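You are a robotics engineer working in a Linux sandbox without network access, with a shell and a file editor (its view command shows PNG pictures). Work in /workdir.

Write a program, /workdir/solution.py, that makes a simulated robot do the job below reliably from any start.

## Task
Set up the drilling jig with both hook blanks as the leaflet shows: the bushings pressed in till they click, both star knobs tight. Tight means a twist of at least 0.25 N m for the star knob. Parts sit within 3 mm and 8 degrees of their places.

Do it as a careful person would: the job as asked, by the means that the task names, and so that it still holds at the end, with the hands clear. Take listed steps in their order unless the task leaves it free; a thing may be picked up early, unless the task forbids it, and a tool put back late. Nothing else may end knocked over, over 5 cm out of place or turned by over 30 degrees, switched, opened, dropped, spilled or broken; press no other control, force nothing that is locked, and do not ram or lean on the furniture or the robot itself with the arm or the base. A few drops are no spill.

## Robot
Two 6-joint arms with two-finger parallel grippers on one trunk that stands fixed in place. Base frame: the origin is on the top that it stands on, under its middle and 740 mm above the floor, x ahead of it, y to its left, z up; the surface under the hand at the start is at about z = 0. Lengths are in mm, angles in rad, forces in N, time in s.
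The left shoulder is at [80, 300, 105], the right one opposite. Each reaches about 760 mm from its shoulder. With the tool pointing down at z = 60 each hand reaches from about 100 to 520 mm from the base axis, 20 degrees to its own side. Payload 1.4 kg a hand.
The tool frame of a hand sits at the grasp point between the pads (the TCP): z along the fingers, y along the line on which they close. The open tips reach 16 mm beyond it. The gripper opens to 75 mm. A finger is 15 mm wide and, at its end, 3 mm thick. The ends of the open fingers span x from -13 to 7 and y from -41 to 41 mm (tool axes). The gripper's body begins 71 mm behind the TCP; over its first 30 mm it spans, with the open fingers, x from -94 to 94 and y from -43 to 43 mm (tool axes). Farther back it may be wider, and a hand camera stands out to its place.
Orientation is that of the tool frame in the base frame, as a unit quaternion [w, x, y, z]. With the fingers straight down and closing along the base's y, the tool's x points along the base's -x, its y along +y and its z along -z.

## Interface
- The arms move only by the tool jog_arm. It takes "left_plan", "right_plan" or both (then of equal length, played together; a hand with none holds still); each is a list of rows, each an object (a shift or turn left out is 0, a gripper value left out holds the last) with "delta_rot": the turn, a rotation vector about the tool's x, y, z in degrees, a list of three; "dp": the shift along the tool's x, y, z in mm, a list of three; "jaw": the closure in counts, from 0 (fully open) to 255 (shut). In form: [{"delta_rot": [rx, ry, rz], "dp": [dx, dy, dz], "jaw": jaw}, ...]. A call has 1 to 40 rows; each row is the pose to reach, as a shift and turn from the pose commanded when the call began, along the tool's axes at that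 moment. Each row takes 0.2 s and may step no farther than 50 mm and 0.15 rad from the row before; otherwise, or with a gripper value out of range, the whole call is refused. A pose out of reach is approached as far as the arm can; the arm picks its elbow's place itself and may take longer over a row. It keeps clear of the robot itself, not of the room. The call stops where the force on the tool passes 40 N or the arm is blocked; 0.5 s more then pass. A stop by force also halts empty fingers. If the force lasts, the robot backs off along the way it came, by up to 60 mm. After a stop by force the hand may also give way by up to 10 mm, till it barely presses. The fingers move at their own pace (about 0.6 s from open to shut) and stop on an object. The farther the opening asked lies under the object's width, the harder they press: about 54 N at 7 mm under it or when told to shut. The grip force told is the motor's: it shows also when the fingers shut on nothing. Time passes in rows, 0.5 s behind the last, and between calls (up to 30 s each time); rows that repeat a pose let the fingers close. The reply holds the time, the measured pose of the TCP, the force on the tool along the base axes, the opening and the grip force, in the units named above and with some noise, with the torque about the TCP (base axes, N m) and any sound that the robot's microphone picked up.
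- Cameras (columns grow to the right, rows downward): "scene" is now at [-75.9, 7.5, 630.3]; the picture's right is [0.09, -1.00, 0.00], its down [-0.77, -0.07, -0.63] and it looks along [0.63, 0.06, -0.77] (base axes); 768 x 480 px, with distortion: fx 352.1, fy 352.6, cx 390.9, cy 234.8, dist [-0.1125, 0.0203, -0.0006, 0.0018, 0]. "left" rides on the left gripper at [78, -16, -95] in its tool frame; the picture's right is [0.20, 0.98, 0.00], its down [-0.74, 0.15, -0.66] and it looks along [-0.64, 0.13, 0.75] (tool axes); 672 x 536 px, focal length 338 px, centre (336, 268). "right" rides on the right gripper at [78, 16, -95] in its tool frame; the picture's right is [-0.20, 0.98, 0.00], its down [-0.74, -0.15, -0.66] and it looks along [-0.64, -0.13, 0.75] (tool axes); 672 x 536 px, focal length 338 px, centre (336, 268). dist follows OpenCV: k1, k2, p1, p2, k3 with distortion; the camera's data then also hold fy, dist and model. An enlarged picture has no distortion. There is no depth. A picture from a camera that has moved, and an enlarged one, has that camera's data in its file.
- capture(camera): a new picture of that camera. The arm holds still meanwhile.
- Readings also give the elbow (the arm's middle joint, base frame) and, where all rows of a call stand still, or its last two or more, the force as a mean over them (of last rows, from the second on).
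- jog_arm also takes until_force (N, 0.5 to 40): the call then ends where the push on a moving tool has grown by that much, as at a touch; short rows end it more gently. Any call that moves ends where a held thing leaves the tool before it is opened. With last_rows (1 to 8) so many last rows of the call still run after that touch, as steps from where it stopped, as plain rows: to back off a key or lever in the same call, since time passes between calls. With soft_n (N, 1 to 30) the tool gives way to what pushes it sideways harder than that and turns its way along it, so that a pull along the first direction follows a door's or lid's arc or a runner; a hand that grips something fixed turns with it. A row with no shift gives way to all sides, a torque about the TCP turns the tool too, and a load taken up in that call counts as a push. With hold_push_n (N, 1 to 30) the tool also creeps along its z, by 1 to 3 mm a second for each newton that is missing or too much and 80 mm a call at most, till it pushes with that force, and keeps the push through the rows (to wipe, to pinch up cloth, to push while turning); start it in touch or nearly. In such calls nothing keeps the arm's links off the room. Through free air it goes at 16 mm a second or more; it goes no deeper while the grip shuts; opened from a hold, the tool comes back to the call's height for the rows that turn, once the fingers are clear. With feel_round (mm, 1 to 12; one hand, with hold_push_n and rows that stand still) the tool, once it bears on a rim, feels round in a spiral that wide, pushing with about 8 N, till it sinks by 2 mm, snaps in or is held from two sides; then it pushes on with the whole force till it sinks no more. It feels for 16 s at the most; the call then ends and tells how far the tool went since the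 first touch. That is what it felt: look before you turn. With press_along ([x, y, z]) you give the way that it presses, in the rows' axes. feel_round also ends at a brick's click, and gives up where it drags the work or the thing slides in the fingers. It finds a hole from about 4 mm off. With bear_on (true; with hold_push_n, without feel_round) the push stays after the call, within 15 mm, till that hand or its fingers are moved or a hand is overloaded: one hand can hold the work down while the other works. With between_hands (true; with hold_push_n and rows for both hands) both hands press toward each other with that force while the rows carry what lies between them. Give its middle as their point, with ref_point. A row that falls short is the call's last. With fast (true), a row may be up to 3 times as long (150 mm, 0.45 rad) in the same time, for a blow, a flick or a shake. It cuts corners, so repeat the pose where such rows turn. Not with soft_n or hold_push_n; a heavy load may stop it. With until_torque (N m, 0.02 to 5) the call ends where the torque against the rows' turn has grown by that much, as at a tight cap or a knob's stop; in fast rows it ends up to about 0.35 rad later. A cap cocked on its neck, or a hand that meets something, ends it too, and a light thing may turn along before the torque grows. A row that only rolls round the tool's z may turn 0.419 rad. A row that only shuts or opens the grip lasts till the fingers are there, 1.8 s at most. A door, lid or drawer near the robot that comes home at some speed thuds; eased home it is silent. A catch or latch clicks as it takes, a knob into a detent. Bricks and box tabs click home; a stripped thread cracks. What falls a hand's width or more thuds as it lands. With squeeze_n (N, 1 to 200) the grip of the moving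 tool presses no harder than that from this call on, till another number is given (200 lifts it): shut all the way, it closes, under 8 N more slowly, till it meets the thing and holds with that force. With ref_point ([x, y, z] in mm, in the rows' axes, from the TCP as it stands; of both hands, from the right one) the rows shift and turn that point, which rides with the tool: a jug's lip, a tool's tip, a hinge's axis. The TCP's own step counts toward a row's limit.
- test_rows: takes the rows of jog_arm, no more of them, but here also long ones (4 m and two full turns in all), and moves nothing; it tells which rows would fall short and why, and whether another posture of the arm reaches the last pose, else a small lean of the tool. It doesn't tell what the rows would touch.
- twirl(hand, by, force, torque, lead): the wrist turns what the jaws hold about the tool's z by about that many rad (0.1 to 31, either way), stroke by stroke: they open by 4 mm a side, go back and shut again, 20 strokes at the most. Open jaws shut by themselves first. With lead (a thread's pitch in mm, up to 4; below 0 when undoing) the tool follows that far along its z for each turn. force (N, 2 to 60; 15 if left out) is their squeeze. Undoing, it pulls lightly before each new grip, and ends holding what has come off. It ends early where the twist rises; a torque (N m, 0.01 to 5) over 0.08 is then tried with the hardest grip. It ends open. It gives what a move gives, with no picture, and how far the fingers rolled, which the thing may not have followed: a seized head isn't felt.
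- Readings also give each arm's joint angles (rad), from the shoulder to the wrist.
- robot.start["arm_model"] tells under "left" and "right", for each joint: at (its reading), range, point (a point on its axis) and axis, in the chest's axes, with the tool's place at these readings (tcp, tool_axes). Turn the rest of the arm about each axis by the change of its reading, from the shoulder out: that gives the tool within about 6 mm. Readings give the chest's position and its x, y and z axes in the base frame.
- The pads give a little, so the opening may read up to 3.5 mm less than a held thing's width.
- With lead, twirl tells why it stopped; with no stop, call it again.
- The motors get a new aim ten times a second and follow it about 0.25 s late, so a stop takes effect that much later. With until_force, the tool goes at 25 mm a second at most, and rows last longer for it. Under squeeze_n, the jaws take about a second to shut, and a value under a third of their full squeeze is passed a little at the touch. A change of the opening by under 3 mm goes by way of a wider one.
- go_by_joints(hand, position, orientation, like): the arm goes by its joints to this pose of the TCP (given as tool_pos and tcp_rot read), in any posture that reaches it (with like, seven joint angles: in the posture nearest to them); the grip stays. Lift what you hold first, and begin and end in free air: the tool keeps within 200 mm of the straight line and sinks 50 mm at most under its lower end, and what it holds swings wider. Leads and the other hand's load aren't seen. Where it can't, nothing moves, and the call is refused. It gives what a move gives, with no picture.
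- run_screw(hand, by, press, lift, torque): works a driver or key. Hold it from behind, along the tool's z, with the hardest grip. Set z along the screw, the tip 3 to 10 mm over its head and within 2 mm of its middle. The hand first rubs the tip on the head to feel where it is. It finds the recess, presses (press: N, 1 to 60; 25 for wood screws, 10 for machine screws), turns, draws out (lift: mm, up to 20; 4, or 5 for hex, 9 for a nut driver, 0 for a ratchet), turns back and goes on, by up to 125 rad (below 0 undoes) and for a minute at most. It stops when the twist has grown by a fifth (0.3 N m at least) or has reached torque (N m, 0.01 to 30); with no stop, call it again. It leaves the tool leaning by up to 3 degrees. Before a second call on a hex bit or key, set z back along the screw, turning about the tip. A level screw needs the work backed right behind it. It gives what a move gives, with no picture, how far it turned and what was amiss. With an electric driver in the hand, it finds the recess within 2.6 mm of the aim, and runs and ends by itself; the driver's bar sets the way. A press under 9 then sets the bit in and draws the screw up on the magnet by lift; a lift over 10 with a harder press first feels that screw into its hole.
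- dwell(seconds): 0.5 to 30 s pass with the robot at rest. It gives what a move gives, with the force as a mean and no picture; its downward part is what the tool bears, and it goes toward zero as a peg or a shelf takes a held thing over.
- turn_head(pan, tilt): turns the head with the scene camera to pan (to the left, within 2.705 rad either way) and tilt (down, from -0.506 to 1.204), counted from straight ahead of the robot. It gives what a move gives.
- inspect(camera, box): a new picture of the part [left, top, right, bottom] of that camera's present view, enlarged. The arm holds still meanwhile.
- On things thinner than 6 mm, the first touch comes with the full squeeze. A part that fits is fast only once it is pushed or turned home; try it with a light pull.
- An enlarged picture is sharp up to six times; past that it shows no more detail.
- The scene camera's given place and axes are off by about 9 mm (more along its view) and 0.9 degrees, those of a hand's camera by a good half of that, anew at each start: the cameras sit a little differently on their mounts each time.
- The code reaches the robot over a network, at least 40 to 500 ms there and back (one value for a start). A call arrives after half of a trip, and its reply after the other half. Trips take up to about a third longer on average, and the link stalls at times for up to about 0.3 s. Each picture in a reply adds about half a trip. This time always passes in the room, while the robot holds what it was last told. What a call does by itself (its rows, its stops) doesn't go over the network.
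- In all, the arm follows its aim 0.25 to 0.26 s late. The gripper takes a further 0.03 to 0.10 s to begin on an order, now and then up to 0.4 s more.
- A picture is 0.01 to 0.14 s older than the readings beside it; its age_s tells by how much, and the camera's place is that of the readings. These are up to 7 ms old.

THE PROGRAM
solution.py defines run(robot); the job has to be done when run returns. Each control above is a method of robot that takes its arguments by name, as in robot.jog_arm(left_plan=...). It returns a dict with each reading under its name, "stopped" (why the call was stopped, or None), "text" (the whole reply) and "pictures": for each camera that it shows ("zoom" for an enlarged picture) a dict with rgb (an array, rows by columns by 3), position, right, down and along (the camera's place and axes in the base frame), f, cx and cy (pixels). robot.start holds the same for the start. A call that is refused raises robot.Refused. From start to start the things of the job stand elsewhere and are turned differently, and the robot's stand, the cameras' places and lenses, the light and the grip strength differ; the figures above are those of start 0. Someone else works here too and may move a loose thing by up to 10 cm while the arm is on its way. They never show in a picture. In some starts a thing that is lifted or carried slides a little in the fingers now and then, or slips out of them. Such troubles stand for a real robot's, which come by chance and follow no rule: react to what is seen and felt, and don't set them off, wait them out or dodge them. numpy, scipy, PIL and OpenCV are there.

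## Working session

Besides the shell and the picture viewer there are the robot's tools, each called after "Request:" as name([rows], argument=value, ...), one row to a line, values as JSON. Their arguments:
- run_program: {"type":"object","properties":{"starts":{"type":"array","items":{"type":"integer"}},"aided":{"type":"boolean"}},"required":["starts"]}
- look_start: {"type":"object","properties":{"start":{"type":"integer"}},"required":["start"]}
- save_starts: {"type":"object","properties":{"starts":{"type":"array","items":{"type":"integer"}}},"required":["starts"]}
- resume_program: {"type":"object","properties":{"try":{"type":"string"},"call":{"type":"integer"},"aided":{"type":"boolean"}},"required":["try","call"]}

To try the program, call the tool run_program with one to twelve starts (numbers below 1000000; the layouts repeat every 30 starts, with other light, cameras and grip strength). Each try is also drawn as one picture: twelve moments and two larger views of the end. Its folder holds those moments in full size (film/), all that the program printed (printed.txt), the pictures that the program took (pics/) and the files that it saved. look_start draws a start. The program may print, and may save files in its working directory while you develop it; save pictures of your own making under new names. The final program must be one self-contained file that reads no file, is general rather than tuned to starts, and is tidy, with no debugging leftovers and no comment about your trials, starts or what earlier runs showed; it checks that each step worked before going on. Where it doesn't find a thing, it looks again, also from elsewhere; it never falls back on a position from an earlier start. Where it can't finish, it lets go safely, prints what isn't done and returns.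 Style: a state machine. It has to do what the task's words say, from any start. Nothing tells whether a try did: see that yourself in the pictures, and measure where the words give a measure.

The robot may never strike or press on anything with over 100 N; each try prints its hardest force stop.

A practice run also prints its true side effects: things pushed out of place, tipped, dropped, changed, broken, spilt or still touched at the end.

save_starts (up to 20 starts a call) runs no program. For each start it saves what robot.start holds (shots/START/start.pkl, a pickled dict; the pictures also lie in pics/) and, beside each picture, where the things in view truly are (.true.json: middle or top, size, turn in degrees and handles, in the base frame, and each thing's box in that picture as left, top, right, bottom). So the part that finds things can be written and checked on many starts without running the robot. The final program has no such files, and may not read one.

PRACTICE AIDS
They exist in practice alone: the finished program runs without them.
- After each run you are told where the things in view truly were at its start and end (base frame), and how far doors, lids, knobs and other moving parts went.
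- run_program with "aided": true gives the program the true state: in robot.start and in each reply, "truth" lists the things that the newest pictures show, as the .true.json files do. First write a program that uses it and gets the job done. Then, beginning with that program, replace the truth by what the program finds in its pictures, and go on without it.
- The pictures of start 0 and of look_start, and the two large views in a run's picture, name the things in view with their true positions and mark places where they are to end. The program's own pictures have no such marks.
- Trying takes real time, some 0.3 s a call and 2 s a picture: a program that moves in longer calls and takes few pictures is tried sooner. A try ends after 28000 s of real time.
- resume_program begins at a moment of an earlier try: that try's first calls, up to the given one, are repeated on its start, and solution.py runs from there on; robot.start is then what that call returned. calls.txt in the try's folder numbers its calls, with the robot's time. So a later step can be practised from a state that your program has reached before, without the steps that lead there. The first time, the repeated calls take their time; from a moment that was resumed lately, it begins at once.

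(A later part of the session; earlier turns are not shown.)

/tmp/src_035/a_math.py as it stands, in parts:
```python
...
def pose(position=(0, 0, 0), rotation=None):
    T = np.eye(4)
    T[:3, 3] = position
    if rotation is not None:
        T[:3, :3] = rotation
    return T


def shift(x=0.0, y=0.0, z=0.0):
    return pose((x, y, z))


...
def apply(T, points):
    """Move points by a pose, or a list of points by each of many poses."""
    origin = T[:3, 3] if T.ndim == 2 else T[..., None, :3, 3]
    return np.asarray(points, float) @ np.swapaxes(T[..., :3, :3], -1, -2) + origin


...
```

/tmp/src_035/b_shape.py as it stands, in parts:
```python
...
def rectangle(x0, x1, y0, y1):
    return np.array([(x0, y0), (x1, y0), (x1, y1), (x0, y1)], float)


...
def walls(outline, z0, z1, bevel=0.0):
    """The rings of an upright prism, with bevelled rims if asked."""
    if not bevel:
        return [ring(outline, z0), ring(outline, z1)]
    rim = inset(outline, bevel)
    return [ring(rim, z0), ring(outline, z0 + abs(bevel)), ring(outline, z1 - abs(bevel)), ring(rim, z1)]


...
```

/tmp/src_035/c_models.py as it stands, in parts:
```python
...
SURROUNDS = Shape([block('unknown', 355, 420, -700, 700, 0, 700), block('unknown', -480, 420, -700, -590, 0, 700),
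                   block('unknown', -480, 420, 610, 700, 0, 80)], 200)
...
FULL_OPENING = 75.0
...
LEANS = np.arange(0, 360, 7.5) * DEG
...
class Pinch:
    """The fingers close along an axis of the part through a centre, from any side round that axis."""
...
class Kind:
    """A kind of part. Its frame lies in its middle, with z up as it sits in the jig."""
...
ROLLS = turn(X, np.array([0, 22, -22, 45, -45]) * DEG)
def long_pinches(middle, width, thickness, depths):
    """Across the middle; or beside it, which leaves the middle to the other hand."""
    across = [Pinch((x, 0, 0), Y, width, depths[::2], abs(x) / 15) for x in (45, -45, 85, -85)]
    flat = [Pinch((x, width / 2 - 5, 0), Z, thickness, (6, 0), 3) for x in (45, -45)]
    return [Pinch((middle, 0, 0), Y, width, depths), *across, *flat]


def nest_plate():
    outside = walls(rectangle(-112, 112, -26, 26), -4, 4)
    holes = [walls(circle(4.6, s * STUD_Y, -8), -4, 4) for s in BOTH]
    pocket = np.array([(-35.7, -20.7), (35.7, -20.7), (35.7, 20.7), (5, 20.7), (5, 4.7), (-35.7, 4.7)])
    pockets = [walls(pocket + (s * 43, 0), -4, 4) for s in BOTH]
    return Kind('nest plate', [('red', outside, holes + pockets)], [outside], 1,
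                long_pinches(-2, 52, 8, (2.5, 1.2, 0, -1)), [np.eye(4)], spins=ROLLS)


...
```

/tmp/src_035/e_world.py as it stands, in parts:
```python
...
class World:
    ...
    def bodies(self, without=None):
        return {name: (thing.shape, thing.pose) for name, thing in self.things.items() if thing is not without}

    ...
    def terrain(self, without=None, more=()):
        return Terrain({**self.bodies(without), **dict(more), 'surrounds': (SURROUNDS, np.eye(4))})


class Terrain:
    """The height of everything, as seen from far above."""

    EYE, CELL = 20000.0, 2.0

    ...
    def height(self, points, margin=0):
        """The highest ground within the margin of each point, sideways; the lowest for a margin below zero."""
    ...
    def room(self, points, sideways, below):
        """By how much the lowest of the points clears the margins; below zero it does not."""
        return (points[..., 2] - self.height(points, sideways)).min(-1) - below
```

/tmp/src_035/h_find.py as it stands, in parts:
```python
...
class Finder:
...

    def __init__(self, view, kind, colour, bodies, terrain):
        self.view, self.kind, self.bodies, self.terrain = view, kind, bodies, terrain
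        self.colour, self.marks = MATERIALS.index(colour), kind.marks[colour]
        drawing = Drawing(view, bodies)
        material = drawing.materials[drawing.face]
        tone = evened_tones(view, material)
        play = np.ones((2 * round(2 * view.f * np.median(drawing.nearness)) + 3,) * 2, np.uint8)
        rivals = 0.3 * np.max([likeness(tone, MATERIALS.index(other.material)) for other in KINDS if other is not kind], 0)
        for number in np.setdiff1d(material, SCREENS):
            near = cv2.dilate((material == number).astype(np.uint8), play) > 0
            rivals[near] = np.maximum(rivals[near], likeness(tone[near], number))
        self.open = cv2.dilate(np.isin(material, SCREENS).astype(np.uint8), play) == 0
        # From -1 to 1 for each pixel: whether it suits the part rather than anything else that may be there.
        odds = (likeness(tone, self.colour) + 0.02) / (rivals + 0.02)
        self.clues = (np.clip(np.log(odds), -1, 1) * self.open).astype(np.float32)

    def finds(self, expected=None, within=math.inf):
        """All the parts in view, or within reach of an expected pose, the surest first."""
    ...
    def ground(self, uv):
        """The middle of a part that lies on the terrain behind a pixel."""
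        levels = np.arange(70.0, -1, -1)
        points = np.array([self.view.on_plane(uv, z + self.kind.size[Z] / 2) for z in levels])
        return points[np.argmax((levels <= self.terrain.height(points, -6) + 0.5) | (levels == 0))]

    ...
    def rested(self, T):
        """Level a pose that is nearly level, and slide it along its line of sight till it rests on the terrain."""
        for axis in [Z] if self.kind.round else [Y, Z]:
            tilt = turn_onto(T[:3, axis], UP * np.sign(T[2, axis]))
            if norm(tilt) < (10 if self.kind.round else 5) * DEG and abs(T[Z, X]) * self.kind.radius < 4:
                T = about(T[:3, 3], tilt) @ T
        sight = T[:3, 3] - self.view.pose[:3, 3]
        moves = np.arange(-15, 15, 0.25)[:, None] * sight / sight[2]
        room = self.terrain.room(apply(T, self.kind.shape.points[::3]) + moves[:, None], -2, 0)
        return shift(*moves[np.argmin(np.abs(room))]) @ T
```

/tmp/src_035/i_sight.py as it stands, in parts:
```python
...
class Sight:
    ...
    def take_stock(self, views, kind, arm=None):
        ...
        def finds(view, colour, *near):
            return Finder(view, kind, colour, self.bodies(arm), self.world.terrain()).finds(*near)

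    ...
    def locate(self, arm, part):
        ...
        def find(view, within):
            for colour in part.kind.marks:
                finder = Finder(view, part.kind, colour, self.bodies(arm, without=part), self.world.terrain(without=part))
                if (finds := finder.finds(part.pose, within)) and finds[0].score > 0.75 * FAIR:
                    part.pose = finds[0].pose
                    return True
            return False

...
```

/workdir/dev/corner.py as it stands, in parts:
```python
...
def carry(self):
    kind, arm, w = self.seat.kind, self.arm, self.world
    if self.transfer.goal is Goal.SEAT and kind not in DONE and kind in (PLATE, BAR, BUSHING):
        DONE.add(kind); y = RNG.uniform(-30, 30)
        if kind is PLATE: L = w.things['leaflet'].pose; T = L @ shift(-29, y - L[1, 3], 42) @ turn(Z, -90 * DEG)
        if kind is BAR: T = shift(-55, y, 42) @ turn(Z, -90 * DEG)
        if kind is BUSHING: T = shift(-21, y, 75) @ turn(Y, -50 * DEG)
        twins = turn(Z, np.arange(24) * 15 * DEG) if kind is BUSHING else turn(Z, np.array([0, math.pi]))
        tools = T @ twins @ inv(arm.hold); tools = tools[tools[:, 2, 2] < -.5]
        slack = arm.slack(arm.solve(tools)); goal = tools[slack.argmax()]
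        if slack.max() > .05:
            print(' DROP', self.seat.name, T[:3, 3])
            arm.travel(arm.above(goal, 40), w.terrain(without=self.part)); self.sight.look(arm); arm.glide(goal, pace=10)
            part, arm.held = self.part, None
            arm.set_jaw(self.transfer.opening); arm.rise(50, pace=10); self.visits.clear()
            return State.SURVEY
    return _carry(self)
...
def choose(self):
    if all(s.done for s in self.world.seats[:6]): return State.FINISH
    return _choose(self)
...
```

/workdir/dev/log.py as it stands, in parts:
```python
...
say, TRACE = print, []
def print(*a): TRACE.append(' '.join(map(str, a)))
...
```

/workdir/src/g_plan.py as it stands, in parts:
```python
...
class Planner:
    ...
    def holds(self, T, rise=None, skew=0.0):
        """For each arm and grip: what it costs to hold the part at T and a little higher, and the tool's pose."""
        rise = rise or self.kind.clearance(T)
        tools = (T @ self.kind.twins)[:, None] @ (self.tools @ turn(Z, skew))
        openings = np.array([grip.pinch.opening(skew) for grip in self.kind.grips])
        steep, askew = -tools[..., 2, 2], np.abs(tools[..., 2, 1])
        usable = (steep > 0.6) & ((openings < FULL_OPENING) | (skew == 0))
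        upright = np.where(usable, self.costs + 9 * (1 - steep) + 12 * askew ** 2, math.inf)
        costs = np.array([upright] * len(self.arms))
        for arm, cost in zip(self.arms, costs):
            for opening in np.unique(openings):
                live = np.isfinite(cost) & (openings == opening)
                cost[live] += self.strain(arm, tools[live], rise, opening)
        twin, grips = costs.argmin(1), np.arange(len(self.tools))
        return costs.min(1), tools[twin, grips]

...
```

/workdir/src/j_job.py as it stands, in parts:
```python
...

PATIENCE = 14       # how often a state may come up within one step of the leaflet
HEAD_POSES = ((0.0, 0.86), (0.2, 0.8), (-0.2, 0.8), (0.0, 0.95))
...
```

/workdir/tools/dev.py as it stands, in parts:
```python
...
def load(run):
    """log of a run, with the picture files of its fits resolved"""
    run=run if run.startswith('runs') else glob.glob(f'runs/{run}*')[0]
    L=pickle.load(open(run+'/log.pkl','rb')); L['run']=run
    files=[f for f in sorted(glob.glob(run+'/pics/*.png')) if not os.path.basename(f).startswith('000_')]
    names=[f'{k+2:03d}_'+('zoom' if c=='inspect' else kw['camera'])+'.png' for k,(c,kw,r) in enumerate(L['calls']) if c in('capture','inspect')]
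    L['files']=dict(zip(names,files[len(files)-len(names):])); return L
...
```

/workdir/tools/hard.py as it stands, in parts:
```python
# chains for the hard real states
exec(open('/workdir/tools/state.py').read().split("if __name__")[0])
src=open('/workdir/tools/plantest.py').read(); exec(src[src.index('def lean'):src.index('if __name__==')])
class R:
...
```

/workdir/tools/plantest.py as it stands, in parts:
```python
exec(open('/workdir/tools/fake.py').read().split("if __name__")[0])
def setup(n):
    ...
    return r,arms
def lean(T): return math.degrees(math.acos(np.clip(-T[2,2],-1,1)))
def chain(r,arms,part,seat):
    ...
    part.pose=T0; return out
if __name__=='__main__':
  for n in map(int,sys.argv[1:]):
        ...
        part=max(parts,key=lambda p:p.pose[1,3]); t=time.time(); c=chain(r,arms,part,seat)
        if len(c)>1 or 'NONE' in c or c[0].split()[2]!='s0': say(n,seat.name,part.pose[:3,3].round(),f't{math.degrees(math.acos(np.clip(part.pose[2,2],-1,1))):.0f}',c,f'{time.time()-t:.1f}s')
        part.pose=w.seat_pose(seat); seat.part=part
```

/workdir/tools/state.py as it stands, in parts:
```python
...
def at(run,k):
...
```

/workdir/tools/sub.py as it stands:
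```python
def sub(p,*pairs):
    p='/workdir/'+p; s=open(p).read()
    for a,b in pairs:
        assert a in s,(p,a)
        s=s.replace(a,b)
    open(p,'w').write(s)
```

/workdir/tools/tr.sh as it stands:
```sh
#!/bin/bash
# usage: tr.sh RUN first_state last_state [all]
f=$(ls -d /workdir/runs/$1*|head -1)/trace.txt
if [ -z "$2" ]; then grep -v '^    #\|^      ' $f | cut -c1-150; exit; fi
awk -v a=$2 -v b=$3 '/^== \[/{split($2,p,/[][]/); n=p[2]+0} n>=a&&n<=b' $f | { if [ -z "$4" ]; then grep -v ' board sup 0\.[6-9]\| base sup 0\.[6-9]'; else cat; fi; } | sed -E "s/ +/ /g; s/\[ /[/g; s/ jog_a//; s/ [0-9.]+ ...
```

```bash
cd /workdir; bash tools/tr.sh 036_start123 5 22 | cut -c1-200 | head -90
```

```text
== [5] call 33 t100 SURVEY nest plate 
 #34 t105.0 l n21 tool [-31.47 302.5 712.03] F [0.2, -1.0, -1.1] Tz -0.02 w 74.9 0.0 
 find16 036 nest plate red
 find17 037 nest plate red
 find18 038 nest plate red
 find19 036 hook blank blank 0.6s | 0.90 [-151.4 194.5 15.2] t17 y-87 | 0.89 [29.4 308. 20.5] t0 y-77
 find20 037 hook blank blank 1.0s | 0.92 [-151.4 194.5 14.9] t16 y-87 | 0.92 [29.8 308.4 20.3] t0 y-77 | 0.31 [-73.9 -175. 36.2] t94 y-176
 find21 038 hook blank blank 0.4s | 0.32 [-74.4 -174.9 36.8] t95 y-176
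 find22 036 guide bar blue
 find23 037 guide bar blue 1.2s | 0.93 [1.4 -180.1 24.1] t0 y0
 find24 038 guide bar blue 1.1s | 0.93 [1.5 -180.4 23.9] t0 y0
 find25 036 drill bushing brass 0.3s | 0.27 [112.9 47.8 21.1] t19 y15
 find26 037 drill bushing brass 0.7s | 0.93 [-163.4 -243.5 9. ] t0 y-0 | 0.26 [113.3 47.8 21.2] t21 y14
 find27 038 drill bushing brass 0.4s | 0.83 [-163.2 -243.2 9. ] t0 y-1
 find28 039 drill bushing brass 0.6s | 0.22 [116.4 48.8 19.9] t0 y-1
 find29 040 drill bushing brass 0.6s | 0.23 [116.4 48.8 20. ] t0 y-1
 find30 036 star knob black 1.9s | 0.30 [-189.1 191.1 26.8] t71 y52
 find31 037 star knob black 8.2s | 0.89 [-60.3 -250.6 25.6] t0 y6 | 0.24 [-152.4 198.2 35.6] t68 y72
 find32 038 star knob black 8.5s | 0.89 [-60.4 -250.5 25.9] t0 y7 | 0.86 [22. -333.3 23.6] t0 y12
== [6] call 39 t105 CHOOSE nest plate 
== [7] call 39 t105 APPROACH nest plate left lean 15 skew 0 pinch (-2, 0, 0) 1 SEAT
 #40 t142.9 l n20 tool [139.99 6.41 115.5 ] F [2.2, -1.9, 0.9] Tz 0.02 w 65.1 0.0 
 find33 042 nest plate red 2.2s | 0.55 [134.3 1.7 20.2] t39 y-87
 misfit [130.6 5.2]
== [8] call 41 t143 EXAMINE nest plate 
 #42 t151.4 l n20 tool [-28.59 298.41 712.37] F [-0.7, -1.7, 1.0] Tz 0.02 w 74.9 0.0 
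 #43 t156.4 r n19 tool [94.28 -45.7 116.75] F [-3.1, -3.3, -1.5] Tz 0.01 w 74.9 0.0 
 find34 045 nest plate red 1.2s | 0.84 [134.2 -0.5 20.5] t39 y-86
== [9] call 44 t156 CHOOSE nest plate 
== [10] call 44 t156 EXAMINE nest plate 
 #45 t164.0 r n19 tool [-29.34 -288.27 723.31] F [-0.1, -1.8, -1.3] Tz 0.04 w 74.9 0.1 
 #46 t168.9 l n19 tool [101.15 33.15 122.33] F [0.9, -0.1, 1.4] Tz -0.01 w 74.9 0.1 
 find35 048 nest plate red 2.0s | 0.90 [134.6 2. 20.2] t38 y-87
== [11] call 47 t169 DRAG nest plate 
 #48 t174.2 l n5 tool [129.32 5.27 76.73] F [-4.5, 4.0, -2.7] Tz -0.02 w 0.0 40.7 
 #50 t176.7 l n3 tool [129.16 3.82 57.72] F [4.9, -3.1, 0.2] Tz -0.03 w 0.0 40.5 
 #51 t177.9 l n1 tool [128.02 3.6 59.84] F [5.6, -4.3, 0.2] Tz -0.06 w 0.0 40.5 
 #52 t180.6 l n8 {hp4} tool [128.93 3.37 48.45] F [0.2, -0.1, -0.2] Tz -0.01 w 0.0 40.2 
 #53 t184.6 l n15 {hp4} tool [122.59 -6.76 37.09] F [-1.8, 3.4, 4.8] Tz -0.03 w 0.0 40.4 
 #54 t186.4 l n4 tool [121.27 -12.57 68.32] F [2.8, -2.1, 1.0] Tz 0.02 w 0.0 41.4 
== [12] call 54 t186 SURVEY nest plate 
 #55 t192.0 l n22 tool [-26.52 294.43 710.6 ] F [1.0, -0.1, -1.9] Tz -0.05 w 74.9 0.1 
 find36 057 nest plate red 0.9s | 0.86 [121.2 0.8 14.9] t0 y-85
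 find37 058 nest plate red 1.1s | 0.87 [121.1 0.8 14.9] t0 y-85
 find38 059 nest plate red 0.8s | 0.56 [121. 0.4 15.1] t0 y-85
 find39 057 hook blank blank 0.6s | 0.92 [-151.4 194.4 15.1] t17 y-87 | 0.88 [29.5 308. 20.5] t0 y-77
 find40 058 hook blank blank 1.0s | 0.93 [29.6 308.3 20.5] t0 y-77 | 0.89 [-152.5 194.1 16.3] t13 y-87 | 0.32 [-73.8 -174.9 36.2] t95 y-176
 find41 059 hook blank blank 0.4s | 0.34 [-75.5 -174.7 37.9] t94 y-174
 find42 057 guide bar blue
 find43 058 guide bar blue 1.1s | 0.93 [1.5 -180.2 23.9] t0 y0
 find44 059 guide bar blue 1.1s | 0.93 [1.4 -180.4 24.1] t0 y0
 find45 057 drill bushing brass 0.3s | 0.61 [109.2 48.4 20.1] t180 y168
 find46 058 drill bushing brass 0.7s | 0.92 [-163.5 -243.6 9. ] t0 y0 | 0.57 [105.7 47.3 23.2] t139 y16
 find47 059 drill bushing brass 0.4s | 0.84 [-163.2 -243.2 9. ] t0 y-2
 find48 060 drill bushing brass 0.6s | 0.73 [102. 47.2 26.6] t170 y-180
 find49 057 star knob black 4.8s | 0.31 [-189.3 192.5 27. ] t71 y77 | 0.24 [-151.8 194.2 33.9] t69 y51 | 0.16 [127.4 28.3 33.6] t51 y37
 find50 058 star knob black 11.1s | 0.84 [-60.3 -250.7 25.6] t0 y6 | 0.24 [-152.4 198.1 35.5] t68 y72 | 0.22 [117.1 -65.5 29.7] t50 y32 | 0.18 [125.8 28.9 31.4] t50 y36
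 find51 059 star knob black 5.7s | 0.89 [-60.3 -250.7 25.6] t0 y7 | 0.86 [22. -333.3 23.5] t0 y12 | 0.21 [117.5 -65.9 29.4] t49 y30
== [13] call 59 t192 CHOOSE nest plate 
== [14] call 59 t192 APPROACH nest plate left lean 8 skew 0 pinch (-2, 0, 0) 1 SEAT
 #60 t233.1 l n21 tool [125.02 8.59 86.16] F [-0.7, -0.3, 0.9] Tz 0.03 w 65.1 0.0 
 find52 062 nest plate red 2.4s | 0.60 [118.2 6.7 24.1] t0 y-85
 misfit [110.8 -8.9]
== [15] call 61 t233 GRASP nest plate left lean 8 skew 0 pinch (-2, 0, 0) 1 SEAT
 #62 t238.0 l n2 tool [116.43 12.48 54.47] F [-5.2, 3.6, -1.2] Tz 0.02 w 65.1 0.1 
 fit1184 064 nest plate 0 sup 0.31 n334 [0.79 1.7 -0.42] [-0.05 -0.05 -0.1 ]
== [16] call 63 t238 APPROACH nest plate left lean 8 skew 0 pinch (-2, 0, 0) 1 SEAT
 #64 t240.8 l n3 tool [118.2 9.98 86.58] F [-0.2, 0.4, -0.3] Tz 0.02 w 65.1 0.1 
 find53 066 nest plate red 2.4s | 0.74 [118.1 6.6 23.7] t0 y-85
 misfit [110.7 -9.3]
== [17] call 65 t241 GRASP nest plate left lean 8 skew 0 pinch (-2, 0, 0) 1 SEAT
 #66 t246.0 l n2 tool [121.01 10.09 55.75] F [-5.6, 4.5, -1.5] Tz 0.0 w 65.1 0.0 
 fit1204 068 nest plate 0 sup 0.34 n324 [2.16 3.12 -0.52] [0.08 -0.06 0.12]
== [18] call 67 t246 APPROACH nest plate left lean 8 skew 0 pinch (-2, 0, 0) 1 SEAT
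 #68 t248.6 l n3 tool [117.17 11.77 89.97] F [4.2, -3.8, 1.5] Tz 0.0 w 65.1 0.1 
 find54 070 nest plate red 2.4s | 0.75 [118.1 6.6 23.7] t0 y-85
 misfit [110.5 -9.3]
== [19] call 69 t249 GRASP nest plate left lean 8 skew 0 pinch (-2, 0, 0) 1 SEAT
 #70 t253.7 l n2 tool [119.17 9.44 55.34] F [-5.2, 5.2, -1.8] Tz -0.03 w 65.1 0.0 
 fit1224 072 nest plate 0 sup 0.32 n332 [1.24 2.04 -0.33] [0.15 -0.08 -0.03]
== [20] call 71 t254 APPROACH nest plate left lean 8 skew 0 pinch (-2, 0, 0) 1 SEAT
 #72 t256.4 l n3 tool [116.55 11.97 85.46] F [3.6, -3.1, 1.6] Tz -0.01 w 65.1 0.1 
 find55 074 nest plate red 2.6s | 0.76 [118.1 6.7 23.6] t0 y-85
 misfit [110.6 -9.4]
== [21] call 73 t256 GRASP nest plate left lean 8 skew 0 pinch (-2, 0, 0) 1 SEAT
 #74 t261.5 l n2 tool [118.04 9.89 56.82] F [-5.6, 3.8, -0.5] Tz 0.01 w 65.1 0.0 
 fit1244 076 nest plate 0 sup 0.33 n323 [0.84 2.45 -0.37] [0.09 -0.06 0.1 ]
== [22] call 75 t262 APPROACH nest plate left lean 8 skew 0 pinch (-2, 0, 0) 1 SEAT
 #76 t264.2 l n3 tool [117.23 10.12 88.34] F [4.6, -3.5, 1.8] Tz 0.0 w 65.1 0.0 
 find56 078 nest plate red 2.4s | 0.72 [118.1 6.2 23.4] t0 y-85
```

```bash
cd /workdir
cat > /tmp/e4.py <<'EOF'
exec(open('/workdir/tools/sub.py').read())
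sub('src/c_models.py',
('''    return Kind('nest plate', [('red', outside, holes + pockets)], [outside], 1,
                long_pinches(-2, 52, 8, (2.5, 1.2, 0, -1)), [np.eye(4)], spins=ROLLS)
''','''    frame = [(-112, 112, -26, -20.7), (-112, 112, 4.7, 26), (-112, -78.7, -26, 26), (-7.3, 7.3, -26, 26), (78.7, 112, -26, 26)]
    through_pockets = Pinch((0, -8, 0), X, 14.6, (2.5, 0.5), 6)
    return Kind('nest plate', [('red', outside, holes + pockets)], [walls(rectangle(*box), -4, 4) for box in frame], 1,
                [*long_pinches(-2, 52, 8, (2.5, 1.2, 0, -1)), through_pockets], [np.eye(4)], spins=ROLLS)
'''))
sub('src/e_world.py',
('''        return Terrain({**self.bodies(without), **dict(more), 'surrounds': (SURROUNDS, np.eye(4))})
''','''        return Terrain({**self.bodies(without), **dict(more), 'surrounds': (SURROUNDS, np.eye(4))})

    def grounds(self, part=None):
        """What a part may lie on: the terrain with the other loose parts, whose places are less sure, and without."""
        loose = [thing.name for thing in self.loose()]
        return self.terrain(part), Terrain({name: body for name, body in self.bodies(part).items() if name not in loose})
'''))
sub('src/h_find.py',
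('''    def __init__(self, view, kind, colour, bodies, terrain):
        self.view, self.kind, self.bodies, self.terrain = view, kind, bodies, terrain
''','''    def __init__(self, view, kind, colour, bodies, grounds):
        self.view, self.kind, self.bodies, self.grounds = view, kind, bodies, grounds
'''),
('levels <= self.terrain.height(points, -6)','levels <= self.grounds[0].height(points, -6)'),
('till it rests on the terrain."""','till it rests on the nearer ground."""'),
('''        room = self.terrain.room(apply(T, self.kind.shape.points[::3]) + moves[:, None], -2, 0)
        return shift(*moves[np.argmin(np.abs(room))]) @ T
''','''        rooms = [ground.room(apply(T, self.kind.shape.points[::3]) + moves[:, None], -2, 0) for ground in self.grounds]
        return shift(*min(moves[np.abs(rooms).argmin(1)], key=norm)) @ T
'''))
sub('src/i_sight.py',
('self.bodies(arm), self.world.terrain()).finds','self.bodies(arm), self.world.grounds()).finds'),
('self.bodies(arm, without=part), self.world.terrain(without=part))','self.bodies(arm, without=part), self.world.grounds(part))'))
EOF
python /tmp/e4.py
cat > /tmp/dead3.py <<'EOF'
exec(open('/workdir/tools/state.py').read().split("if __name__")[0])
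src=open('/workdir/tools/plantest.py').read(); exec(src[src.index('def lean'):src.index('if __name__==')])
class R:
    def __init__(s,job): s.w=job.world; s.B=job.world.things['post'].pose
    def settle(s,part): pass
say([ (round(math.degrees(l)),g.cost) for l,g in zip(np.tile(LEANS,4),PLATE.grips[-4*48:]) if np.isfinite(g.cost)])
for run,ks in (('035_start107',(11,13,25)),('036_start120',(9,11,15,20,40,50)),('036_start122',(8,10,15,30)),('036_start123',(9,11))):
  for k in ks:
    job=at(run,k); t=time.time()
    for a in job.arms: a.mishaps=[]
    part=job.world.loose(PLATE)[0]
    say(run,k,part.pose[:3,3].round(),part.pose[:3,2].round(2),chain(R(job),job.arms,part,job.seat),f'{time.time()-t:.1f}s')
EOF
OMP_NUM_THREADS=1 python /tmp/dead3.py; grep -n "Finder(" tools/*.py | cut -c1-160
```

```text
[(0, 6.0), (7, 6.0), (15, 6.0), (135, 6.0), (142, 6.0), (150, 6.0), (158, 6.0), (165, 6.0), (172, 6.0), (180, 6.0), (188, 6.0), (195, 6.0), (315, 6.0), (322, 6.0), (330, 6.0), (338, 6.0), (345, 6.0), (352, 6.0), (0, 6.6), (7, 6.6), (15, 6.6), (30, 6.6), (142, 6.6), (150, 6.6), (158, 6.6), (165, 6.6), (172, 6.6), (180, 6.6), (188, 6.6), (195, 6.6), (322, 6.6), (330, 6.6), (338, 6.6), (345, 6.6), (352, 6.6), (0, 6.0), (7, 6.0), (15, 6.0), (135, 6.0), (142, 6.0), (150, 6.0), (158, 6.0), (165, 6.0), (172, 6.0), (180, 6.0), (188, 6.0), (195, 6.0), (315, 6.0), (322, 6.0), (330, 6.0), (338, 6.0), (345, 6.0), (352, 6.0), (0, 6.6), (7, 6.6), (15, 6.6), (142, 6.6), (150, 6.6), (158, 6.6), (165, 6.6), (172, 6.6), (180, 6.6), (188, 6.6), (195, 6.6), (210, 6.6), (322, 6.6), (330, 6.6), (338, 6.6), (345, 6.6), (352, 6.6)]
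035_start107 11 [138.  22.  13.] [ 0.26 -0.    0.96] ['l w14.6 s0 lean 15>22 at [-100.   -0.] t8', 'r w52 s-15 lean 31>30'] 1.1s
035_start107 13 [138.  22.  13.] [ 0.28 -0.    0.96] ['l w14.6 s0 lean 14>22 at [-100.    0.] t8', 'r w52 s-15 lean 31>30'] 1.0s
035_start107 25 [138.  22.  13.] [ 0.29 -0.    0.96] ['l w14.6 s0 lean 13>22 at [-100.   -0.] t8', 'r w52 s-15 lean 31>30'] 1.1s
036_start120 9 [149. -13.  23.] [0.76 0.04 0.65] ['NONE'] 0.1s
036_start120 11 [150. -13.  23.] [0.76 0.05 0.64] ['NONE'] 0.1s
036_start120 15 [143. -14.  11.] [0.23 0.01 0.97] ['l w14.6 s-30 lean 2>8 at [ -0. 200.] t8', 'l w52 s0 lean 11>8'] 0.5s
036_start120 20 [142. -14.  12.] [ 0.25 -0.    0.97] ['l w14.6 s0 lean 8>22 at [  0. 200.] t0', 'l w52 s0 lean 8>8'] 0.5s
036_start120 40 [146. -28.  11.] [ 0.24 -0.    0.97] ['l w14.6 s-30 lean 1>8 at [ -0. 200.] t8', 'l w52 s0 lean 11>8'] 0.5s
036_start120 50 [146. -28.  11.] [ 0.24 -0.    0.97] ['l w14.6 s-30 lean 1>8 at [ -0. 200.] t8', 'l w52 s0 lean 11>8'] 0.5s
036_start122 8 [144.  32.  29.] [ 0.5  -0.09  0.86] ['r w14.6 s0 lean 8>38 at [  0. 200.] t0', 'r w52 s0 lean 8>8'] 0.5s
036_start122 10 [147.  31.  28.] [ 0.5  -0.09  0.86] ['r w14.6 s0 lean 8>38 at [  0. 200.] t0', 'r w52 s0 lean 8>8'] 0.5s
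036_start122 15 [149.  34.  27.] [ 0.5  -0.09  0.86] ['r w14.6 s0 lean 8>38 at [  0. 200.] t0', 'r w52 s0 lean 8>8'] 0.5s
036_start122 30 [140.  40.  32.] [ 0.49 -0.09  0.87] ['r w14.6 s0 lean 8>38 at [  0. 200.] t0', 'r w52 s0 lean 8>8'] 0.5s
036_start123 9 [134.  -1.  21.] [0.62 0.03 0.78] ['NONE'] 0.4s
036_start123 11 [135.   2.  20.] [0.62 0.04 0.79] ['l w14.6 s-30 lean 7>38 at [ -0. 200.] t8', 'r w52 s0 lean 31>30'] 0.5s
tools/att.py:10:            if v.inside(v.project(c)[0],30): F=F or Finder(v,kind,kind.material,bodies,Terrain(bodies)); cases.append((r[5:]+' survey',F,c,o['ti
tools/finds.py:5:    return Finder(v,kind,f.get('colour',kind.material),bodies,Terrain({n:b for n,b in bodies.items() if 'finger' not in n and 'limb' not in n})
tools/survey.py:8:        F=Finder(v,kind,kind.material,bodies,Terrain(bodies))
```

```bash
cd /workdir; cat tools/pics.py; grep "find.*nest plate.*|" runs/036_start120/trace.txt | head -24 | cut -c1-120;  grep "find.*nest plate.*|" runs/036_start122/trace.txt | head -10 | cut -c1-120
```

```text
# usage: pics.py RUN cols scale n n n   (numbers as in the trace) -> /tmp/m.png
exec(open('/workdir/tools/dev.py').read())
L=load(sys.argv[1]); ims=[]
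for n in sys.argv[4:]:
    k=[k for k in L['files'] if int(k.split('_')[0])==int(n)][0]; im=cv2.imread(L['files'][k]); cv2.putText(im,k,(5,20),0,.6,(0,0,255),2); ims.append(im)
grid(ims,int(sys.argv[2]),'/tmp/m.png',float(sys.argv[3]))
      find0 018_zoom.png nest plate red 1.1s | 0.82 [  0.4 200.7  22.9] t0 y-0
      find1 019_zoom.png nest plate red 1.2s | 0.86 [  0.3 200.6  23. ] t0 y-0
      find15 022_left.png nest plate red 1.8s | 0.50 [  0.1 200.3  23.1] t0 y-0
      find35 043_left.png nest plate red 2.2s | 0.69 [149.6 -12.3  23.4] t49 y-87
      find36 045_left.png nest plate red 1.3s | 0.89 [149.2 -12.9  23.4] t49 y-87
      find37 047_left.png nest plate red 2.0s | 0.94 [149.7 -13.3  23.2] t50 y-87
      find38 055_zoom.png nest plate red 0.9s | 0.88 [141.  -13.2  12.9] t13 y-86
      find39 056_zoom.png nest plate red 1.1s | 0.78 [141.5 -13.8  12.4] t14 y-86
      find40 057_zoom.png nest plate red 0.8s | 0.29 [146.5  -8.2  27.2] t132 y-90
      find53 059_left.png nest plate red 2.4s | 0.94 [142.6 -14.3  10.9] t13 y-87
      find54 062_zoom.png nest plate red 0.8s | 0.86 [140.  -13.3  13.9] t13 y-86
      find55 063_zoom.png nest plate red 1.1s | 0.77 [141.5 -13.8  12.4] t14 y-86
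      find56 064_zoom.png nest plate red 0.8s | 0.29 [147.   -6.9  26.5] t48 y90
      find69 066_right.png nest plate red 1.8s | 0.72 [141.6 -14.3  12.5] t15 y-86
      find70 076_zoom.png nest plate red 0.8s | 0.89 [140.8 -12.2  13.5] t14 y-86
      find71 077_zoom.png nest plate red 1.1s | 0.78 [142.1 -12.5  12.2] t14 y-87
      find72 078_zoom.png nest plate red 0.9s | 0.33 [147.4  -5.3  26. ] t48 y90
      find86 081_left.png nest plate red 1.9s | 0.69 [143.3 -12.9  11.8] t14 y-87
      find87 090_zoom.png nest plate red 0.8s | 0.84 [141.4 -15.4  13.2] t14 y-87
      find88 091_zoom.png nest plate red 1.1s | 0.78 [142.7 -15.8  12. ] t15 y-87
      find89 092_zoom.png nest plate red 0.8s | 0.32 [147.4 -10.5  26.6] t132 y-90
      find103 095_right.png nest plate red 2.1s | 0.78 [143.9 -15.6  11.4] t15 y-87
      find104 105_zoom.png nest plate red 0.8s | 0.90 [145.5 -26.7  11.1] t14 y-89
      find105 106_zoom.png nest plate red 1.0s | 0.78 [145.6 -27.2  11.2] t14 y-88
      find0 018_zoom.png nest plate red 1.1s | 0.85 [  0.5 200.8  23. ] t0 y-0
      find1 019_zoom.png nest plate red 1.1s | 0.84 [  0.5 200.8  23. ] t0 y-0
      find15 023_right.png nest plate red 2.0s | 0.87 [ -0.1 200.2  23.1] t0 y0
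      find16 036_zoom.png nest plate red 0.8s | 0.85 [149.4  33.5  21.7] t30 y-95
      find17 037_zoom.png nest plate red 1.0s | 0.83 [149.2  33.4  21.8] t30 y-95
      find18 038_zoom.png nest plate red 0.7s | 0.43 [142.1  44.2  31.4] t72 y85
      find31 040_right.png nest plate red 2.2s | 0.89 [143.9  31.6  29.2] t30 y-95
      find32 042_right.png nest plate red 2.1s | 0.89 [147.   30.8  27.6] t30 y-94
      find33 045_zoom.png nest plate red 0.9s | 0.85 [149.2  33.5  21.9] t30 y-95
      find34 046_zoom.png nest plate red 1.1s | 0.82 [149.4  33.4  21.6] t30 y-95
```

```bash
cd /workdir
cat > /tmp/e5.py <<'EOF'
exec(open('/workdir/tools/sub.py').read())
sub('src/c_models.py',
('''    frame = [(-112, 112, -26, -20.7), (-112, 112, 4.7, 26), (-112, -78.7, -26, 26), (-7.3, 7.3, -26, 26), (78.7, 112, -26, 26)]
''','''    frame = [(-112, 112, -26, -19), (-112, 112, 3, 26), (-112, -79, -26, 26), (-7, 7, -26, 26), (79, 112, -26, 26)]
'''))
sub('src/g_plan.py',
('''        steep, askew = -tools[..., 2, 2], np.abs(tools[..., 2, 1])
        usable = (steep > 0.6) & ((openings < FULL_OPENING) | (skew == 0))
''','''        lengthwise = np.array([grip.pinch.axis == X for grip in self.kind.grips])
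        steep, askew = -tools[..., 2, 2], np.abs(tools[..., 2, 1])
        usable = (steep > 0.6) & ((openings < FULL_OPENING) & ~lengthwise | (skew == 0))
'''))
sub('tools/finds.py',("Terrain({n:b for n,b in bodies.items() if 'finger' not in n and 'limb' not in n})","[Terrain({n:b for n,b in bodies.items() if 'finger' not in n and 'limb' not in n})]"))
EOF
python /tmp/e5.py; OMP_NUM_THREADS=1 python /tmp/dead3.py | cut -c1-330; python tools/pics.py 036_start120 2 0.8 47 59 >/dev/null; cp /tmp/m.png /tmp/m1.png
```

```text
[(150, 6.0), (158, 6.0), (165, 6.0), (172, 6.0), (330, 6.0), (338, 6.0), (345, 6.0), (352, 6.0), (0, 6.6), (142, 6.6), (150, 6.6), (158, 6.6), (165, 6.6), (172, 6.6), (180, 6.6), (322, 6.6), (330, 6.6), (338, 6.6), (345, 6.6), (352, 6.6), (150, 6.0), (158, 6.0), (165, 6.0), (172, 6.0), (330, 6.0), (338, 6.0), (345, 6.0), (352, 6
035_start107 11 [138.  22.  13.] [ 0.26 -0.    0.96] ['l w14.6 s0 lean 15>22 at [-100.   -0.] t8', 'r w52 s-15 lean 31>30'] 1.1s
035_start107 13 [138.  22.  13.] [ 0.28 -0.    0.96] ['l w14.6 s0 lean 14>22 at [-100.    0.] t8', 'r w52 s-15 lean 31>30'] 1.1s
035_start107 25 [138.  22.  13.] [ 0.29 -0.    0.96] ['l w14.6 s0 lean 13>22 at [-100.   -0.] t8', 'r w52 s-15 lean 31>30'] 1.1s
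036_start120 9 [149. -13.  23.] [0.76 0.04 0.65] ['NONE'] 0.1s
036_start120 11 [150. -13.  23.] [0.76 0.05 0.64] ['NONE'] 0.1s
036_start120 15 [143. -14.  11.] [0.23 0.01 0.97] ['NONE'] 0.4s
036_start120 20 [142. -14.  12.] [ 0.25 -0.    0.97] ['l w14.6 s0 lean 8>22 at [  0. 200.] t0', 'l w52 s0 lean 8>8'] 0.5s
036_start120 40 [146. -28.  11.] [ 0.24 -0.    0.97] ['NONE'] 0.4s
036_start120 50 [146. -28.  11.] [ 0.24 -0.    0.97] ['NONE'] 0.4s
036_start122 8 [144.  32.  29.] [ 0.5  -0.09  0.86] ['r w14.6 s0 lean 8>38 at [  0. 200.] t0', 'r w52 s0 lean 8>8'] 0.5s
036_start122 10 [147.  31.  28.] [ 0.5  -0.09  0.86] ['r w14.6 s0 lean 8>38 at [  0. 200.] t0', 'r w52 s0 lean 8>8'] 0.5s
036_start122 15 [149.  34.  27.] [ 0.5  -0.09  0.86] ['r w14.6 s0 lean 8>38 at [  0. 200.] t0', 'r w52 s0 lean 8>8'] 0.5s
036_start122 30 [140.  40.  32.] [ 0.49 -0.09  0.87] ['r w14.6 s0 lean 8>38 at [  0. 200.] t0', 'r w52 s0 lean 8>8'] 0.5s
036_start123 9 [134.  -1.  21.] [0.62 0.03 0.78] ['NONE'] 0.3s
036_start123 11 [135.   2.  20.] [0.62 0.04 0.79] ['NONE'] 0.4s
```

View /tmp/m1.png

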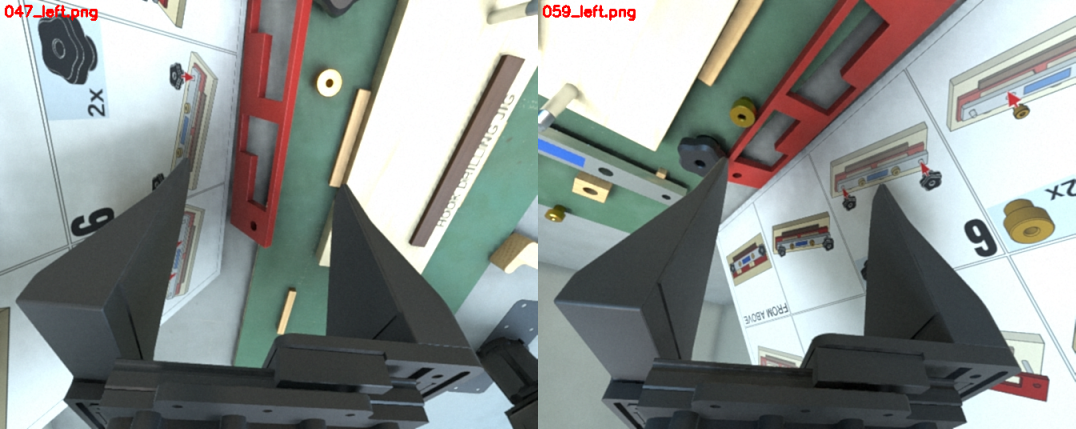

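```bash
cd /workdir; sed -i 's/seats\[:6\]/seats[:1]/; s/if slack.max() > .05:/if slack.max() > .02:/; s/y = RNG.uniform(-30, 30)/y = RNG.uniform(-60, 60)/' dev/corner.py; sed -i 's/^PATIENCE = 14/PATIENCE = 14/' src/j_job.py; echo "PATIENCE = 7" >> dev/corner.py; python tools/build.py dev/log.py dev/corner.py; python - <<'EOF'
import json,glob
for n in range(20):
    tr=json.load(open(f'/workdir/shots/{n}/pics/000_scene.true.json'))['things']
    print(n,[o['centre'][:2] for o in tr if 'board' in o['name']],end='; ')
EOF
```

```text
2317 lines
0 [[308.0, 48.0]]; 1 [[358.0, 48.0]]; 2 [[258.0, -102.0]]; 3 [[308.0, -2.0]]; 4 [[358.0, 48.0]]; 5 [[358.0, -52.0]]; 6 [[308.0, -52.0]]; 7 [[308.0, -102.0]]; 8 [[358.0, 48.0]]; 9 [[358.0, -2.0]]; 10 [[358.0, -52.0]]; 11 [[308.0, -102.0]]; 12 [[358.0, 148.0]]; 13 [[308.0, -2.0]]; 14 [[258.0, -102.0]]; 15 [[308.0, -2.0]]; 16 [[358.0, -52.0]]; 17 [[358.0, 48.0]]; 18 [[258.0, -52.0]]; 19 [[358.0, 148.0]]; 
```

Request:
run_program(starts=[150,152,153,156,163,164,165,168])

```text
start 150: the program ran to its end; ended at 106 s after 45 calls; force stops 0; side effects: none; picture: runs/037_start150/film.png
truly, at the start (base frame, mm): red nest plate middle [308.0, 248.0, 23.0], turned 0.0 degrees; guide bar middle [308.0, -132.0, 24.0], turned 0.0 degrees; hook blank middle [148.0, 134.0, 16.0], turned -14.0 degrees; hook blank middle [379.0, 426.0, 10.0], turned -16.0 degrees; drill bushing middle [318.0, -278.0, 20.0], turned 8.0 degrees; star knob middle [158.0, -303.0, 13.0], turned 145.0 degrees; drill bushing middle [415.0, 9.0, 20.0], turned -135.0 degrees; star knob middle [426.0, -50.0, 24.0], turned -115.0 degrees; jig base middle [323.0, 48.0, 41.0], turned -90.0 degrees; jig build board middle [308.0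, 48.0, 11.0], turned -90.0 degrees; drilling jig leaflet middle [577.0, 6.0, 133.0], turned -88.0 degrees
truly, at the end (base frame, mm): red nest plate middle [325.0, 47.0, 33.0], turned -90.0 degrees; guide bar middle [308.0, -132.0, 24.0], turned 0.0 degrees; hook blank middle [148.0, 134.0, 16.0], turned -14.0 degrees; hook blank middle [379.0, 426.0, 10.0], turned -16.0 degrees; drill bushing middle [318.0, -278.0, 20.0], turned 8.0 degrees; star knob middle [158.0, -303.0, 13.0], turned 145.0 degrees; drill bushing middle [415.0, 9.0, 20.0], turned -135.0 degrees; star knob middle [426.0, -50.0, 24.0], turned -115.0 degrees
Not done: the left blank is not in place; the right blank is not in place; the guide bar is not in place; the

start 152: the program ran to its end; ended at 208 s after 82 calls; force stops 0; side effects: none; picture: runs/037_start152/film.png
truly, at the start (base frame, mm): red nest plate middle [258.0, 98.0, 23.0], turned 0.0 degrees; guide bar middle [258.0, -282.0, 24.0], turned 0.0 degrees; hook blank middle [217.0, 269.0, 10.0], turned -8.0 degrees; hook blank middle [380.0, -13.0, 21.0], turned -125.0 degrees; drill bushing middle [367.0, -133.0, 20.0], turned 62.0 degrees; star knob middle [215.0, -476.0, 19.0], turned 3.0 degrees; drill bushing middle [164.0, -232.0, 20.0], turned 177.0 degrees; star knob middle [322.0, -465.0, 13.0], turned 59.0 degrees; drilling jig leaflet middle [528.0, -102.0, 133.0], turned -90.0 degrees; jig base middle [273.0, -102.0, 41.0], turned -90.0 degrees; jig build board middle [258.0, -102.0, 11.0], turned -90.0 degrees
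truly, at the end (base frame, mm): red nest plate middle [275.0, -102.0, 33.0], turned -90.0 degrees; guide bar middle [258.0, -282.0, 24.0], turned 0.0 degrees; hook blank middle [217.0, 269.0, 10.0], turned -8.0 degrees; hook blank middle [389.0, -14.0, 21.0], turned -135.0 degrees; drill bushing middle [363.0, -134.0, 20.0], turned 62.0 degrees; star knob middle [215.0, -476.0, 19.0], turned 3.0 degrees; drill bushing middle [164.0, -232.0, 20.0], turned 177.0 degrees; star knob middle [322.0, -465.0, 13.0], turned 59.0 degrees
carry: the right arm was stopped: stopped in row 14 (right hand): the held thing left the tool; the commanded  / Not done: the left blank is not in place; the right blank is not in place; the guide bar is not in place; the

start 153: the program ran to its end; ended at 122 s after 42 calls; force stops 0; side effects: none; picture: runs/037_start153/film.png
truly, at the start (base frame, mm): red nest plate middle [308.0, 198.0, 23.0], turned 0.0 degrees; guide bar middle [308.0, -182.0, 24.0], turned 0.0 degrees; hook blank middle [156.0, 192.0, 15.0], turned -87.0 degrees; hook blank middle [337.0, 305.0, 21.0], turned -77.0 degrees; drill bushing middle [143.0, -244.0, 9.0], turned -121.0 degrees; star knob middle [247.0, -253.0, 24.0], turned 150.0 degrees; drill bushing middle [424.0, 46.0, 20.0], turned -10.0 degrees; star knob middle [328.0, -335.0, 24.0], turned -132.0 degrees; drilling jig leaflet middle [572.0, -119.0, 133.0], turned -89.0 degrees; jig base middle [323.0, -2.0, 41.0], turned -90.0 degrees; jig build board middle [308.0, -2.0, 11.0], turned -90.0 degrees
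truly, at the end (base frame, mm): red nest plate middle [326.0, -3.0, 33.0], turned -90.0 degrees; guide bar middle [308.0, -182.0, 24.0], turned 0.0 degrees; hook blank middle [156.0, 192.0, 15.0], turned -87.0 degrees; hook blank middle [337.0, 305.0, 21.0], turned -76.0 degrees; drill bushing middle [143.0, -244.0, 9.0], turned -121.0 degrees; star knob middle [247.0, -253.0, 24.0], turned 150.0 degrees; drill bushing middle [424.0, 46.0, 20.0], turned -10.0 degrees; star knob middle [328.0, -335.0, 24.0], turned -132.0 degrees
Not done: the left blank is not in place; the right blank is not in place; the guide bar is not in place; the

start 156: the program ran to its end; ended at 100 s after 45 calls; force stops 0; side effects: none; picture: runs/037_start156/film.png
truly, at the start (base frame, mm): red nest plate middle [308.0, 148.0, 23.0], turned 0.0 degrees; guide bar middle [308.0, -232.0, 24.0], turned 0.0 degrees; hook blank middle [463.0, 280.0, 10.0], turned -84.0 degrees; hook blank middle [387.0, 298.0, 18.0], turned 114.0 degrees; drill bushing middle [158.0, -225.0, 9.0], turned -7.0 degrees; drill bushing middle [449.0, -187.0, 9.0], turned -20.0 degrees; star knob middle [302.0, -438.0, 13.0], turned -56.0 degrees; jig base middle [323.0, -52.0, 41.0], turned -90.0 degrees; jig build board middle [308.0, -52.0, 11.0], turned -90.0 degrees; drilling jig leaflet middle [578.0, -52.0, 133.0], turned -90.0 degrees
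truly, at the end (base frame, mm): red nest plate middle [326.0, -53.0, 33.0], turned -90.0 degrees; guide bar middle [308.0, -232.0, 24.0], turned 0.0 degrees; hook blank middle [463.0, 280.0, 10.0], turned -84.0 degrees; hook blank middle [387.0, 298.0, 18.0], turned 114.0 degrees; drill bushing middle [158.0, -225.0, 9.0], turned -7.0 degrees; star knob middle [169.0, -413.0, 13.0], turned 58.0 degrees; drill bushing middle [449.0, -187.0, 9.0], turned -20.0 degrees; star knob middle [302.0, -438.0, 13.0], turned -56.0 degrees
Not done: the left blank is not in place; the right blank is not in place; the guide bar is not in place; the

start 163: the program ran to its end; ended at 303 s after 115 calls; force stops 0; side effects: none; picture: runs/037_start163/film.png
truly, at the start (base frame, mm): red nest plate middle [308.0, 198.0, 23.0], turned 0.0 degrees; guide bar middle [308.0, -182.0, 24.0], turned 0.0 degrees; hook blank middle [154.0, 240.0, 10.0], turned -104.0 degrees; hook blank middle [414.0, 354.0, 16.0], turned -34.0 degrees; drill bushing middle [469.0, -329.0, 9.0], turned -45.0 degrees; star knob middle [188.0, -329.0, 24.0], turned 137.0 degrees; drill bushing middle [429.0, 41.0, 20.0], turned 100.0 degrees; star knob middle [212.0, -48.0, 24.0], turned -55.0 degrees; drilling jig leaflet middle [568.0, -67.0, 133.0], turned -94.0 degrees; jig base middle [323.0, -2.0, 41.0], turned -90.0 degrees; jig build board middle [308.0, -2.0, 11.0], turned -90.0 degrees
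truly, at the end (base frame, mm): red nest plate middle [326.0, -2.0, 33.0], turned -90.0 degrees; guide bar middle [308.0, -182.0, 24.0], turned 0.0 degrees; hook blank middle [154.0, 240.0, 10.0], turned -104.0 degrees; hook blank middle [414.0, 354.0, 16.0], turned -34.0 degrees; drill bushing middle [469.0, -329.0, 9.0], turned -45.0 degrees; star knob middle [188.0, -329.0, 24.0], turned 137.0 degrees; drill bushing middle [423.0, 42.0, 19.0], turned 95.0 degrees; star knob middle [212.0, -48.0, 24.0], turned -55.0 degrees
grasp: the left arm was stopped: stopped in row 3 (left hand): the held thing left the tool; the commanded pos / carry: the right arm was stopped: stopped in row 6 (right hand): the held thing left the tool; the commanded p / Not done: the left blank is not in place; the right blank is not in place; the guide bar is not in place; the

start 164: the program ran to its end; ended at 297 s after 107 calls; force stops 0; side effects: none; picture: runs/037_start164/film.png
truly, at the start (base frame, mm): red nest plate middle [258.0, 98.0, 23.0], turned 0.0 degrees; guide bar middle [258.0, -282.0, 24.0], turned 0.0 degrees; hook blank middle [134.0, -41.0, 21.0], turned 92.0 degrees; hook blank middle [229.0, 231.0, 21.0], turned -172.0 degrees; drill bushing middle [279.0, -434.0, 20.0], turned -104.0 degrees; drill bushing middle [369.0, -124.0, 20.0], turned 80.0 degrees; star knob middle [248.0, -385.0, 24.0], turned 179.0 degrees; jig base middle [273.0, -102.0, 41.0], turned -90.0 degrees; jig build board middle [258.0, -102.0, 11.0], turned -90.0 degrees
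truly, at the end (base frame, mm): red nest plate middle [276.0, -102.0, 33.0], turned -90.0 degrees; guide bar middle [258.0, -282.0, 24.0], turned 0.0 degrees; hook blank middle [134.0, -41.0, 21.0], turned 92.0 degrees; hook blank middle [229.0, 231.0, 21.0], turned -171.0 degrees; drill bushing middle [279.0, -434.0, 20.0], turned -104.0 degrees; star knob middle [121.0, -367.0, 21.0], turned 59.0 degrees; drill bushing middle [353.0, -120.0, 20.0], turned 91.0 degrees; star knob middle [248.0, -385.0, 24.0], turned 179.0 degrees
drag: the nest plate cannot be drawn clear / Not done: the left blank is not in place; the right blank is not in place; the guide bar is not in place; the

start 165: the program ran to its end; ended at 119 s after 44 calls; force stops 0; side effects: none; picture: runs/037_start165/film.png
truly, at the start (base frame, mm): red nest plate middle [308.0, 198.0, 23.0], turned 0.0 degrees; guide bar middle [308.0, -182.0, 24.0], turned 0.0 degrees; hook blank middle [479.0, 259.0, 10.0], turned -19.0 degrees; hook blank middle [279.0, 280.0, 21.0], turned -141.0 degrees; drill bushing middle [435.0, -82.0, 20.0], turned 103.0 degrees; star knob middle [207.0, -46.0, 24.0], turned 120.0 degrees; drill bushing middle [449.0, -262.0, 9.0], turned 117.0 degrees; jig base middle [323.0, -2.0, 41.0], turned -90.0 degrees; jig build board middle [308.0, -2.0, 11.0], turned -90.0 degrees; drilling jig leaflet middle [580.0, -14.0, 133.0], turned -90.0 degrees
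truly, at the end (base frame, mm): red nest plate middle [326.0, -2.0, 33.0], turned -90.0 degrees; guide bar middle [308.0, -182.0, 24.0], turned 0.0 degrees; hook blank middle [479.0, 259.0, 10.0], turned -19.0 degrees; hook blank middle [279.0, 280.0, 21.0], turned -140.0 degrees; drill bushing middle [435.0, -82.0, 20.0], turned 103.0 degrees; star knob middle [207.0, -46.0, 24.0], turned 120.0 degrees; drill bushing middle [449.0, -262.0, 9.0], turned 117.0 degrees; star knob middle [177.0, -367.0, 13.0], turned 116.0 degrees
Not done: the left blank is not in place; the right blank is not in place; the guide bar is not in place; the

start 168: the program ran to its end; ended at 115 s after 42 calls; force stops 0; side effects: none; picture: runs/037_start168/film.png
truly, at the start (base frame, mm): red nest plate middle [258.0, 148.0, 23.0], turned 0.0 degrees; guide bar middle [258.0, -232.0, 24.0], turned 0.0 degrees; hook blank middle [374.0, 301.0, 18.0], turned -101.0 degrees; hook blank middle [294.0, 273.0, 21.0], turned -139.0 degrees; drill bushing middle [332.0, -402.0, 10.0], turned 10.0 degrees; star knob middle [160.0, -315.0, 24.0], turned -130.0 degrees; drill bushing middle [367.0, -424.0, 9.0], turned -99.0 degrees; star knob middle [271.0, -372.0, 24.0], turned -136.0 degrees; drilling jig leaflet middle [513.0, 30.0, 133.0], turned -89.0 degrees; jig base middle [273.0, -52.0, 41.0], turned -90.0 degrees; jig build board middle [258.0, -52.0, 11.0], turned -90.0 degrees
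truly, at the end (base frame, mm): red nest plate middle [276.0, -52.0, 33.0], turned -90.0 degrees; guide bar middle [258.0, -232.0, 24.0], turned 0.0 degrees; hook blank middle [374.0, 301.0, 18.0], turned -101.0 degrees; hook blank middle [294.0, 273.0, 21.0], turned -139.0 degrees; drill bushing middle [332.0, -402.0, 10.0], turned 10.0 degrees; star knob middle [160.0, -315.0, 24.0], turned -130.0 degrees; drill bushing middle [367.0, -424.0, 9.0], turned -99.0 degrees; star knob middle [271.0, -372.0, 24.0], turned -136.0 degrees
carry: the left arm was stopped: stopped in row 1 (left hand): the held thing left the tool; the commanded pos / Not done: the left blank is not in place; the right blank is not in place; the guide bar is not in place; the
```

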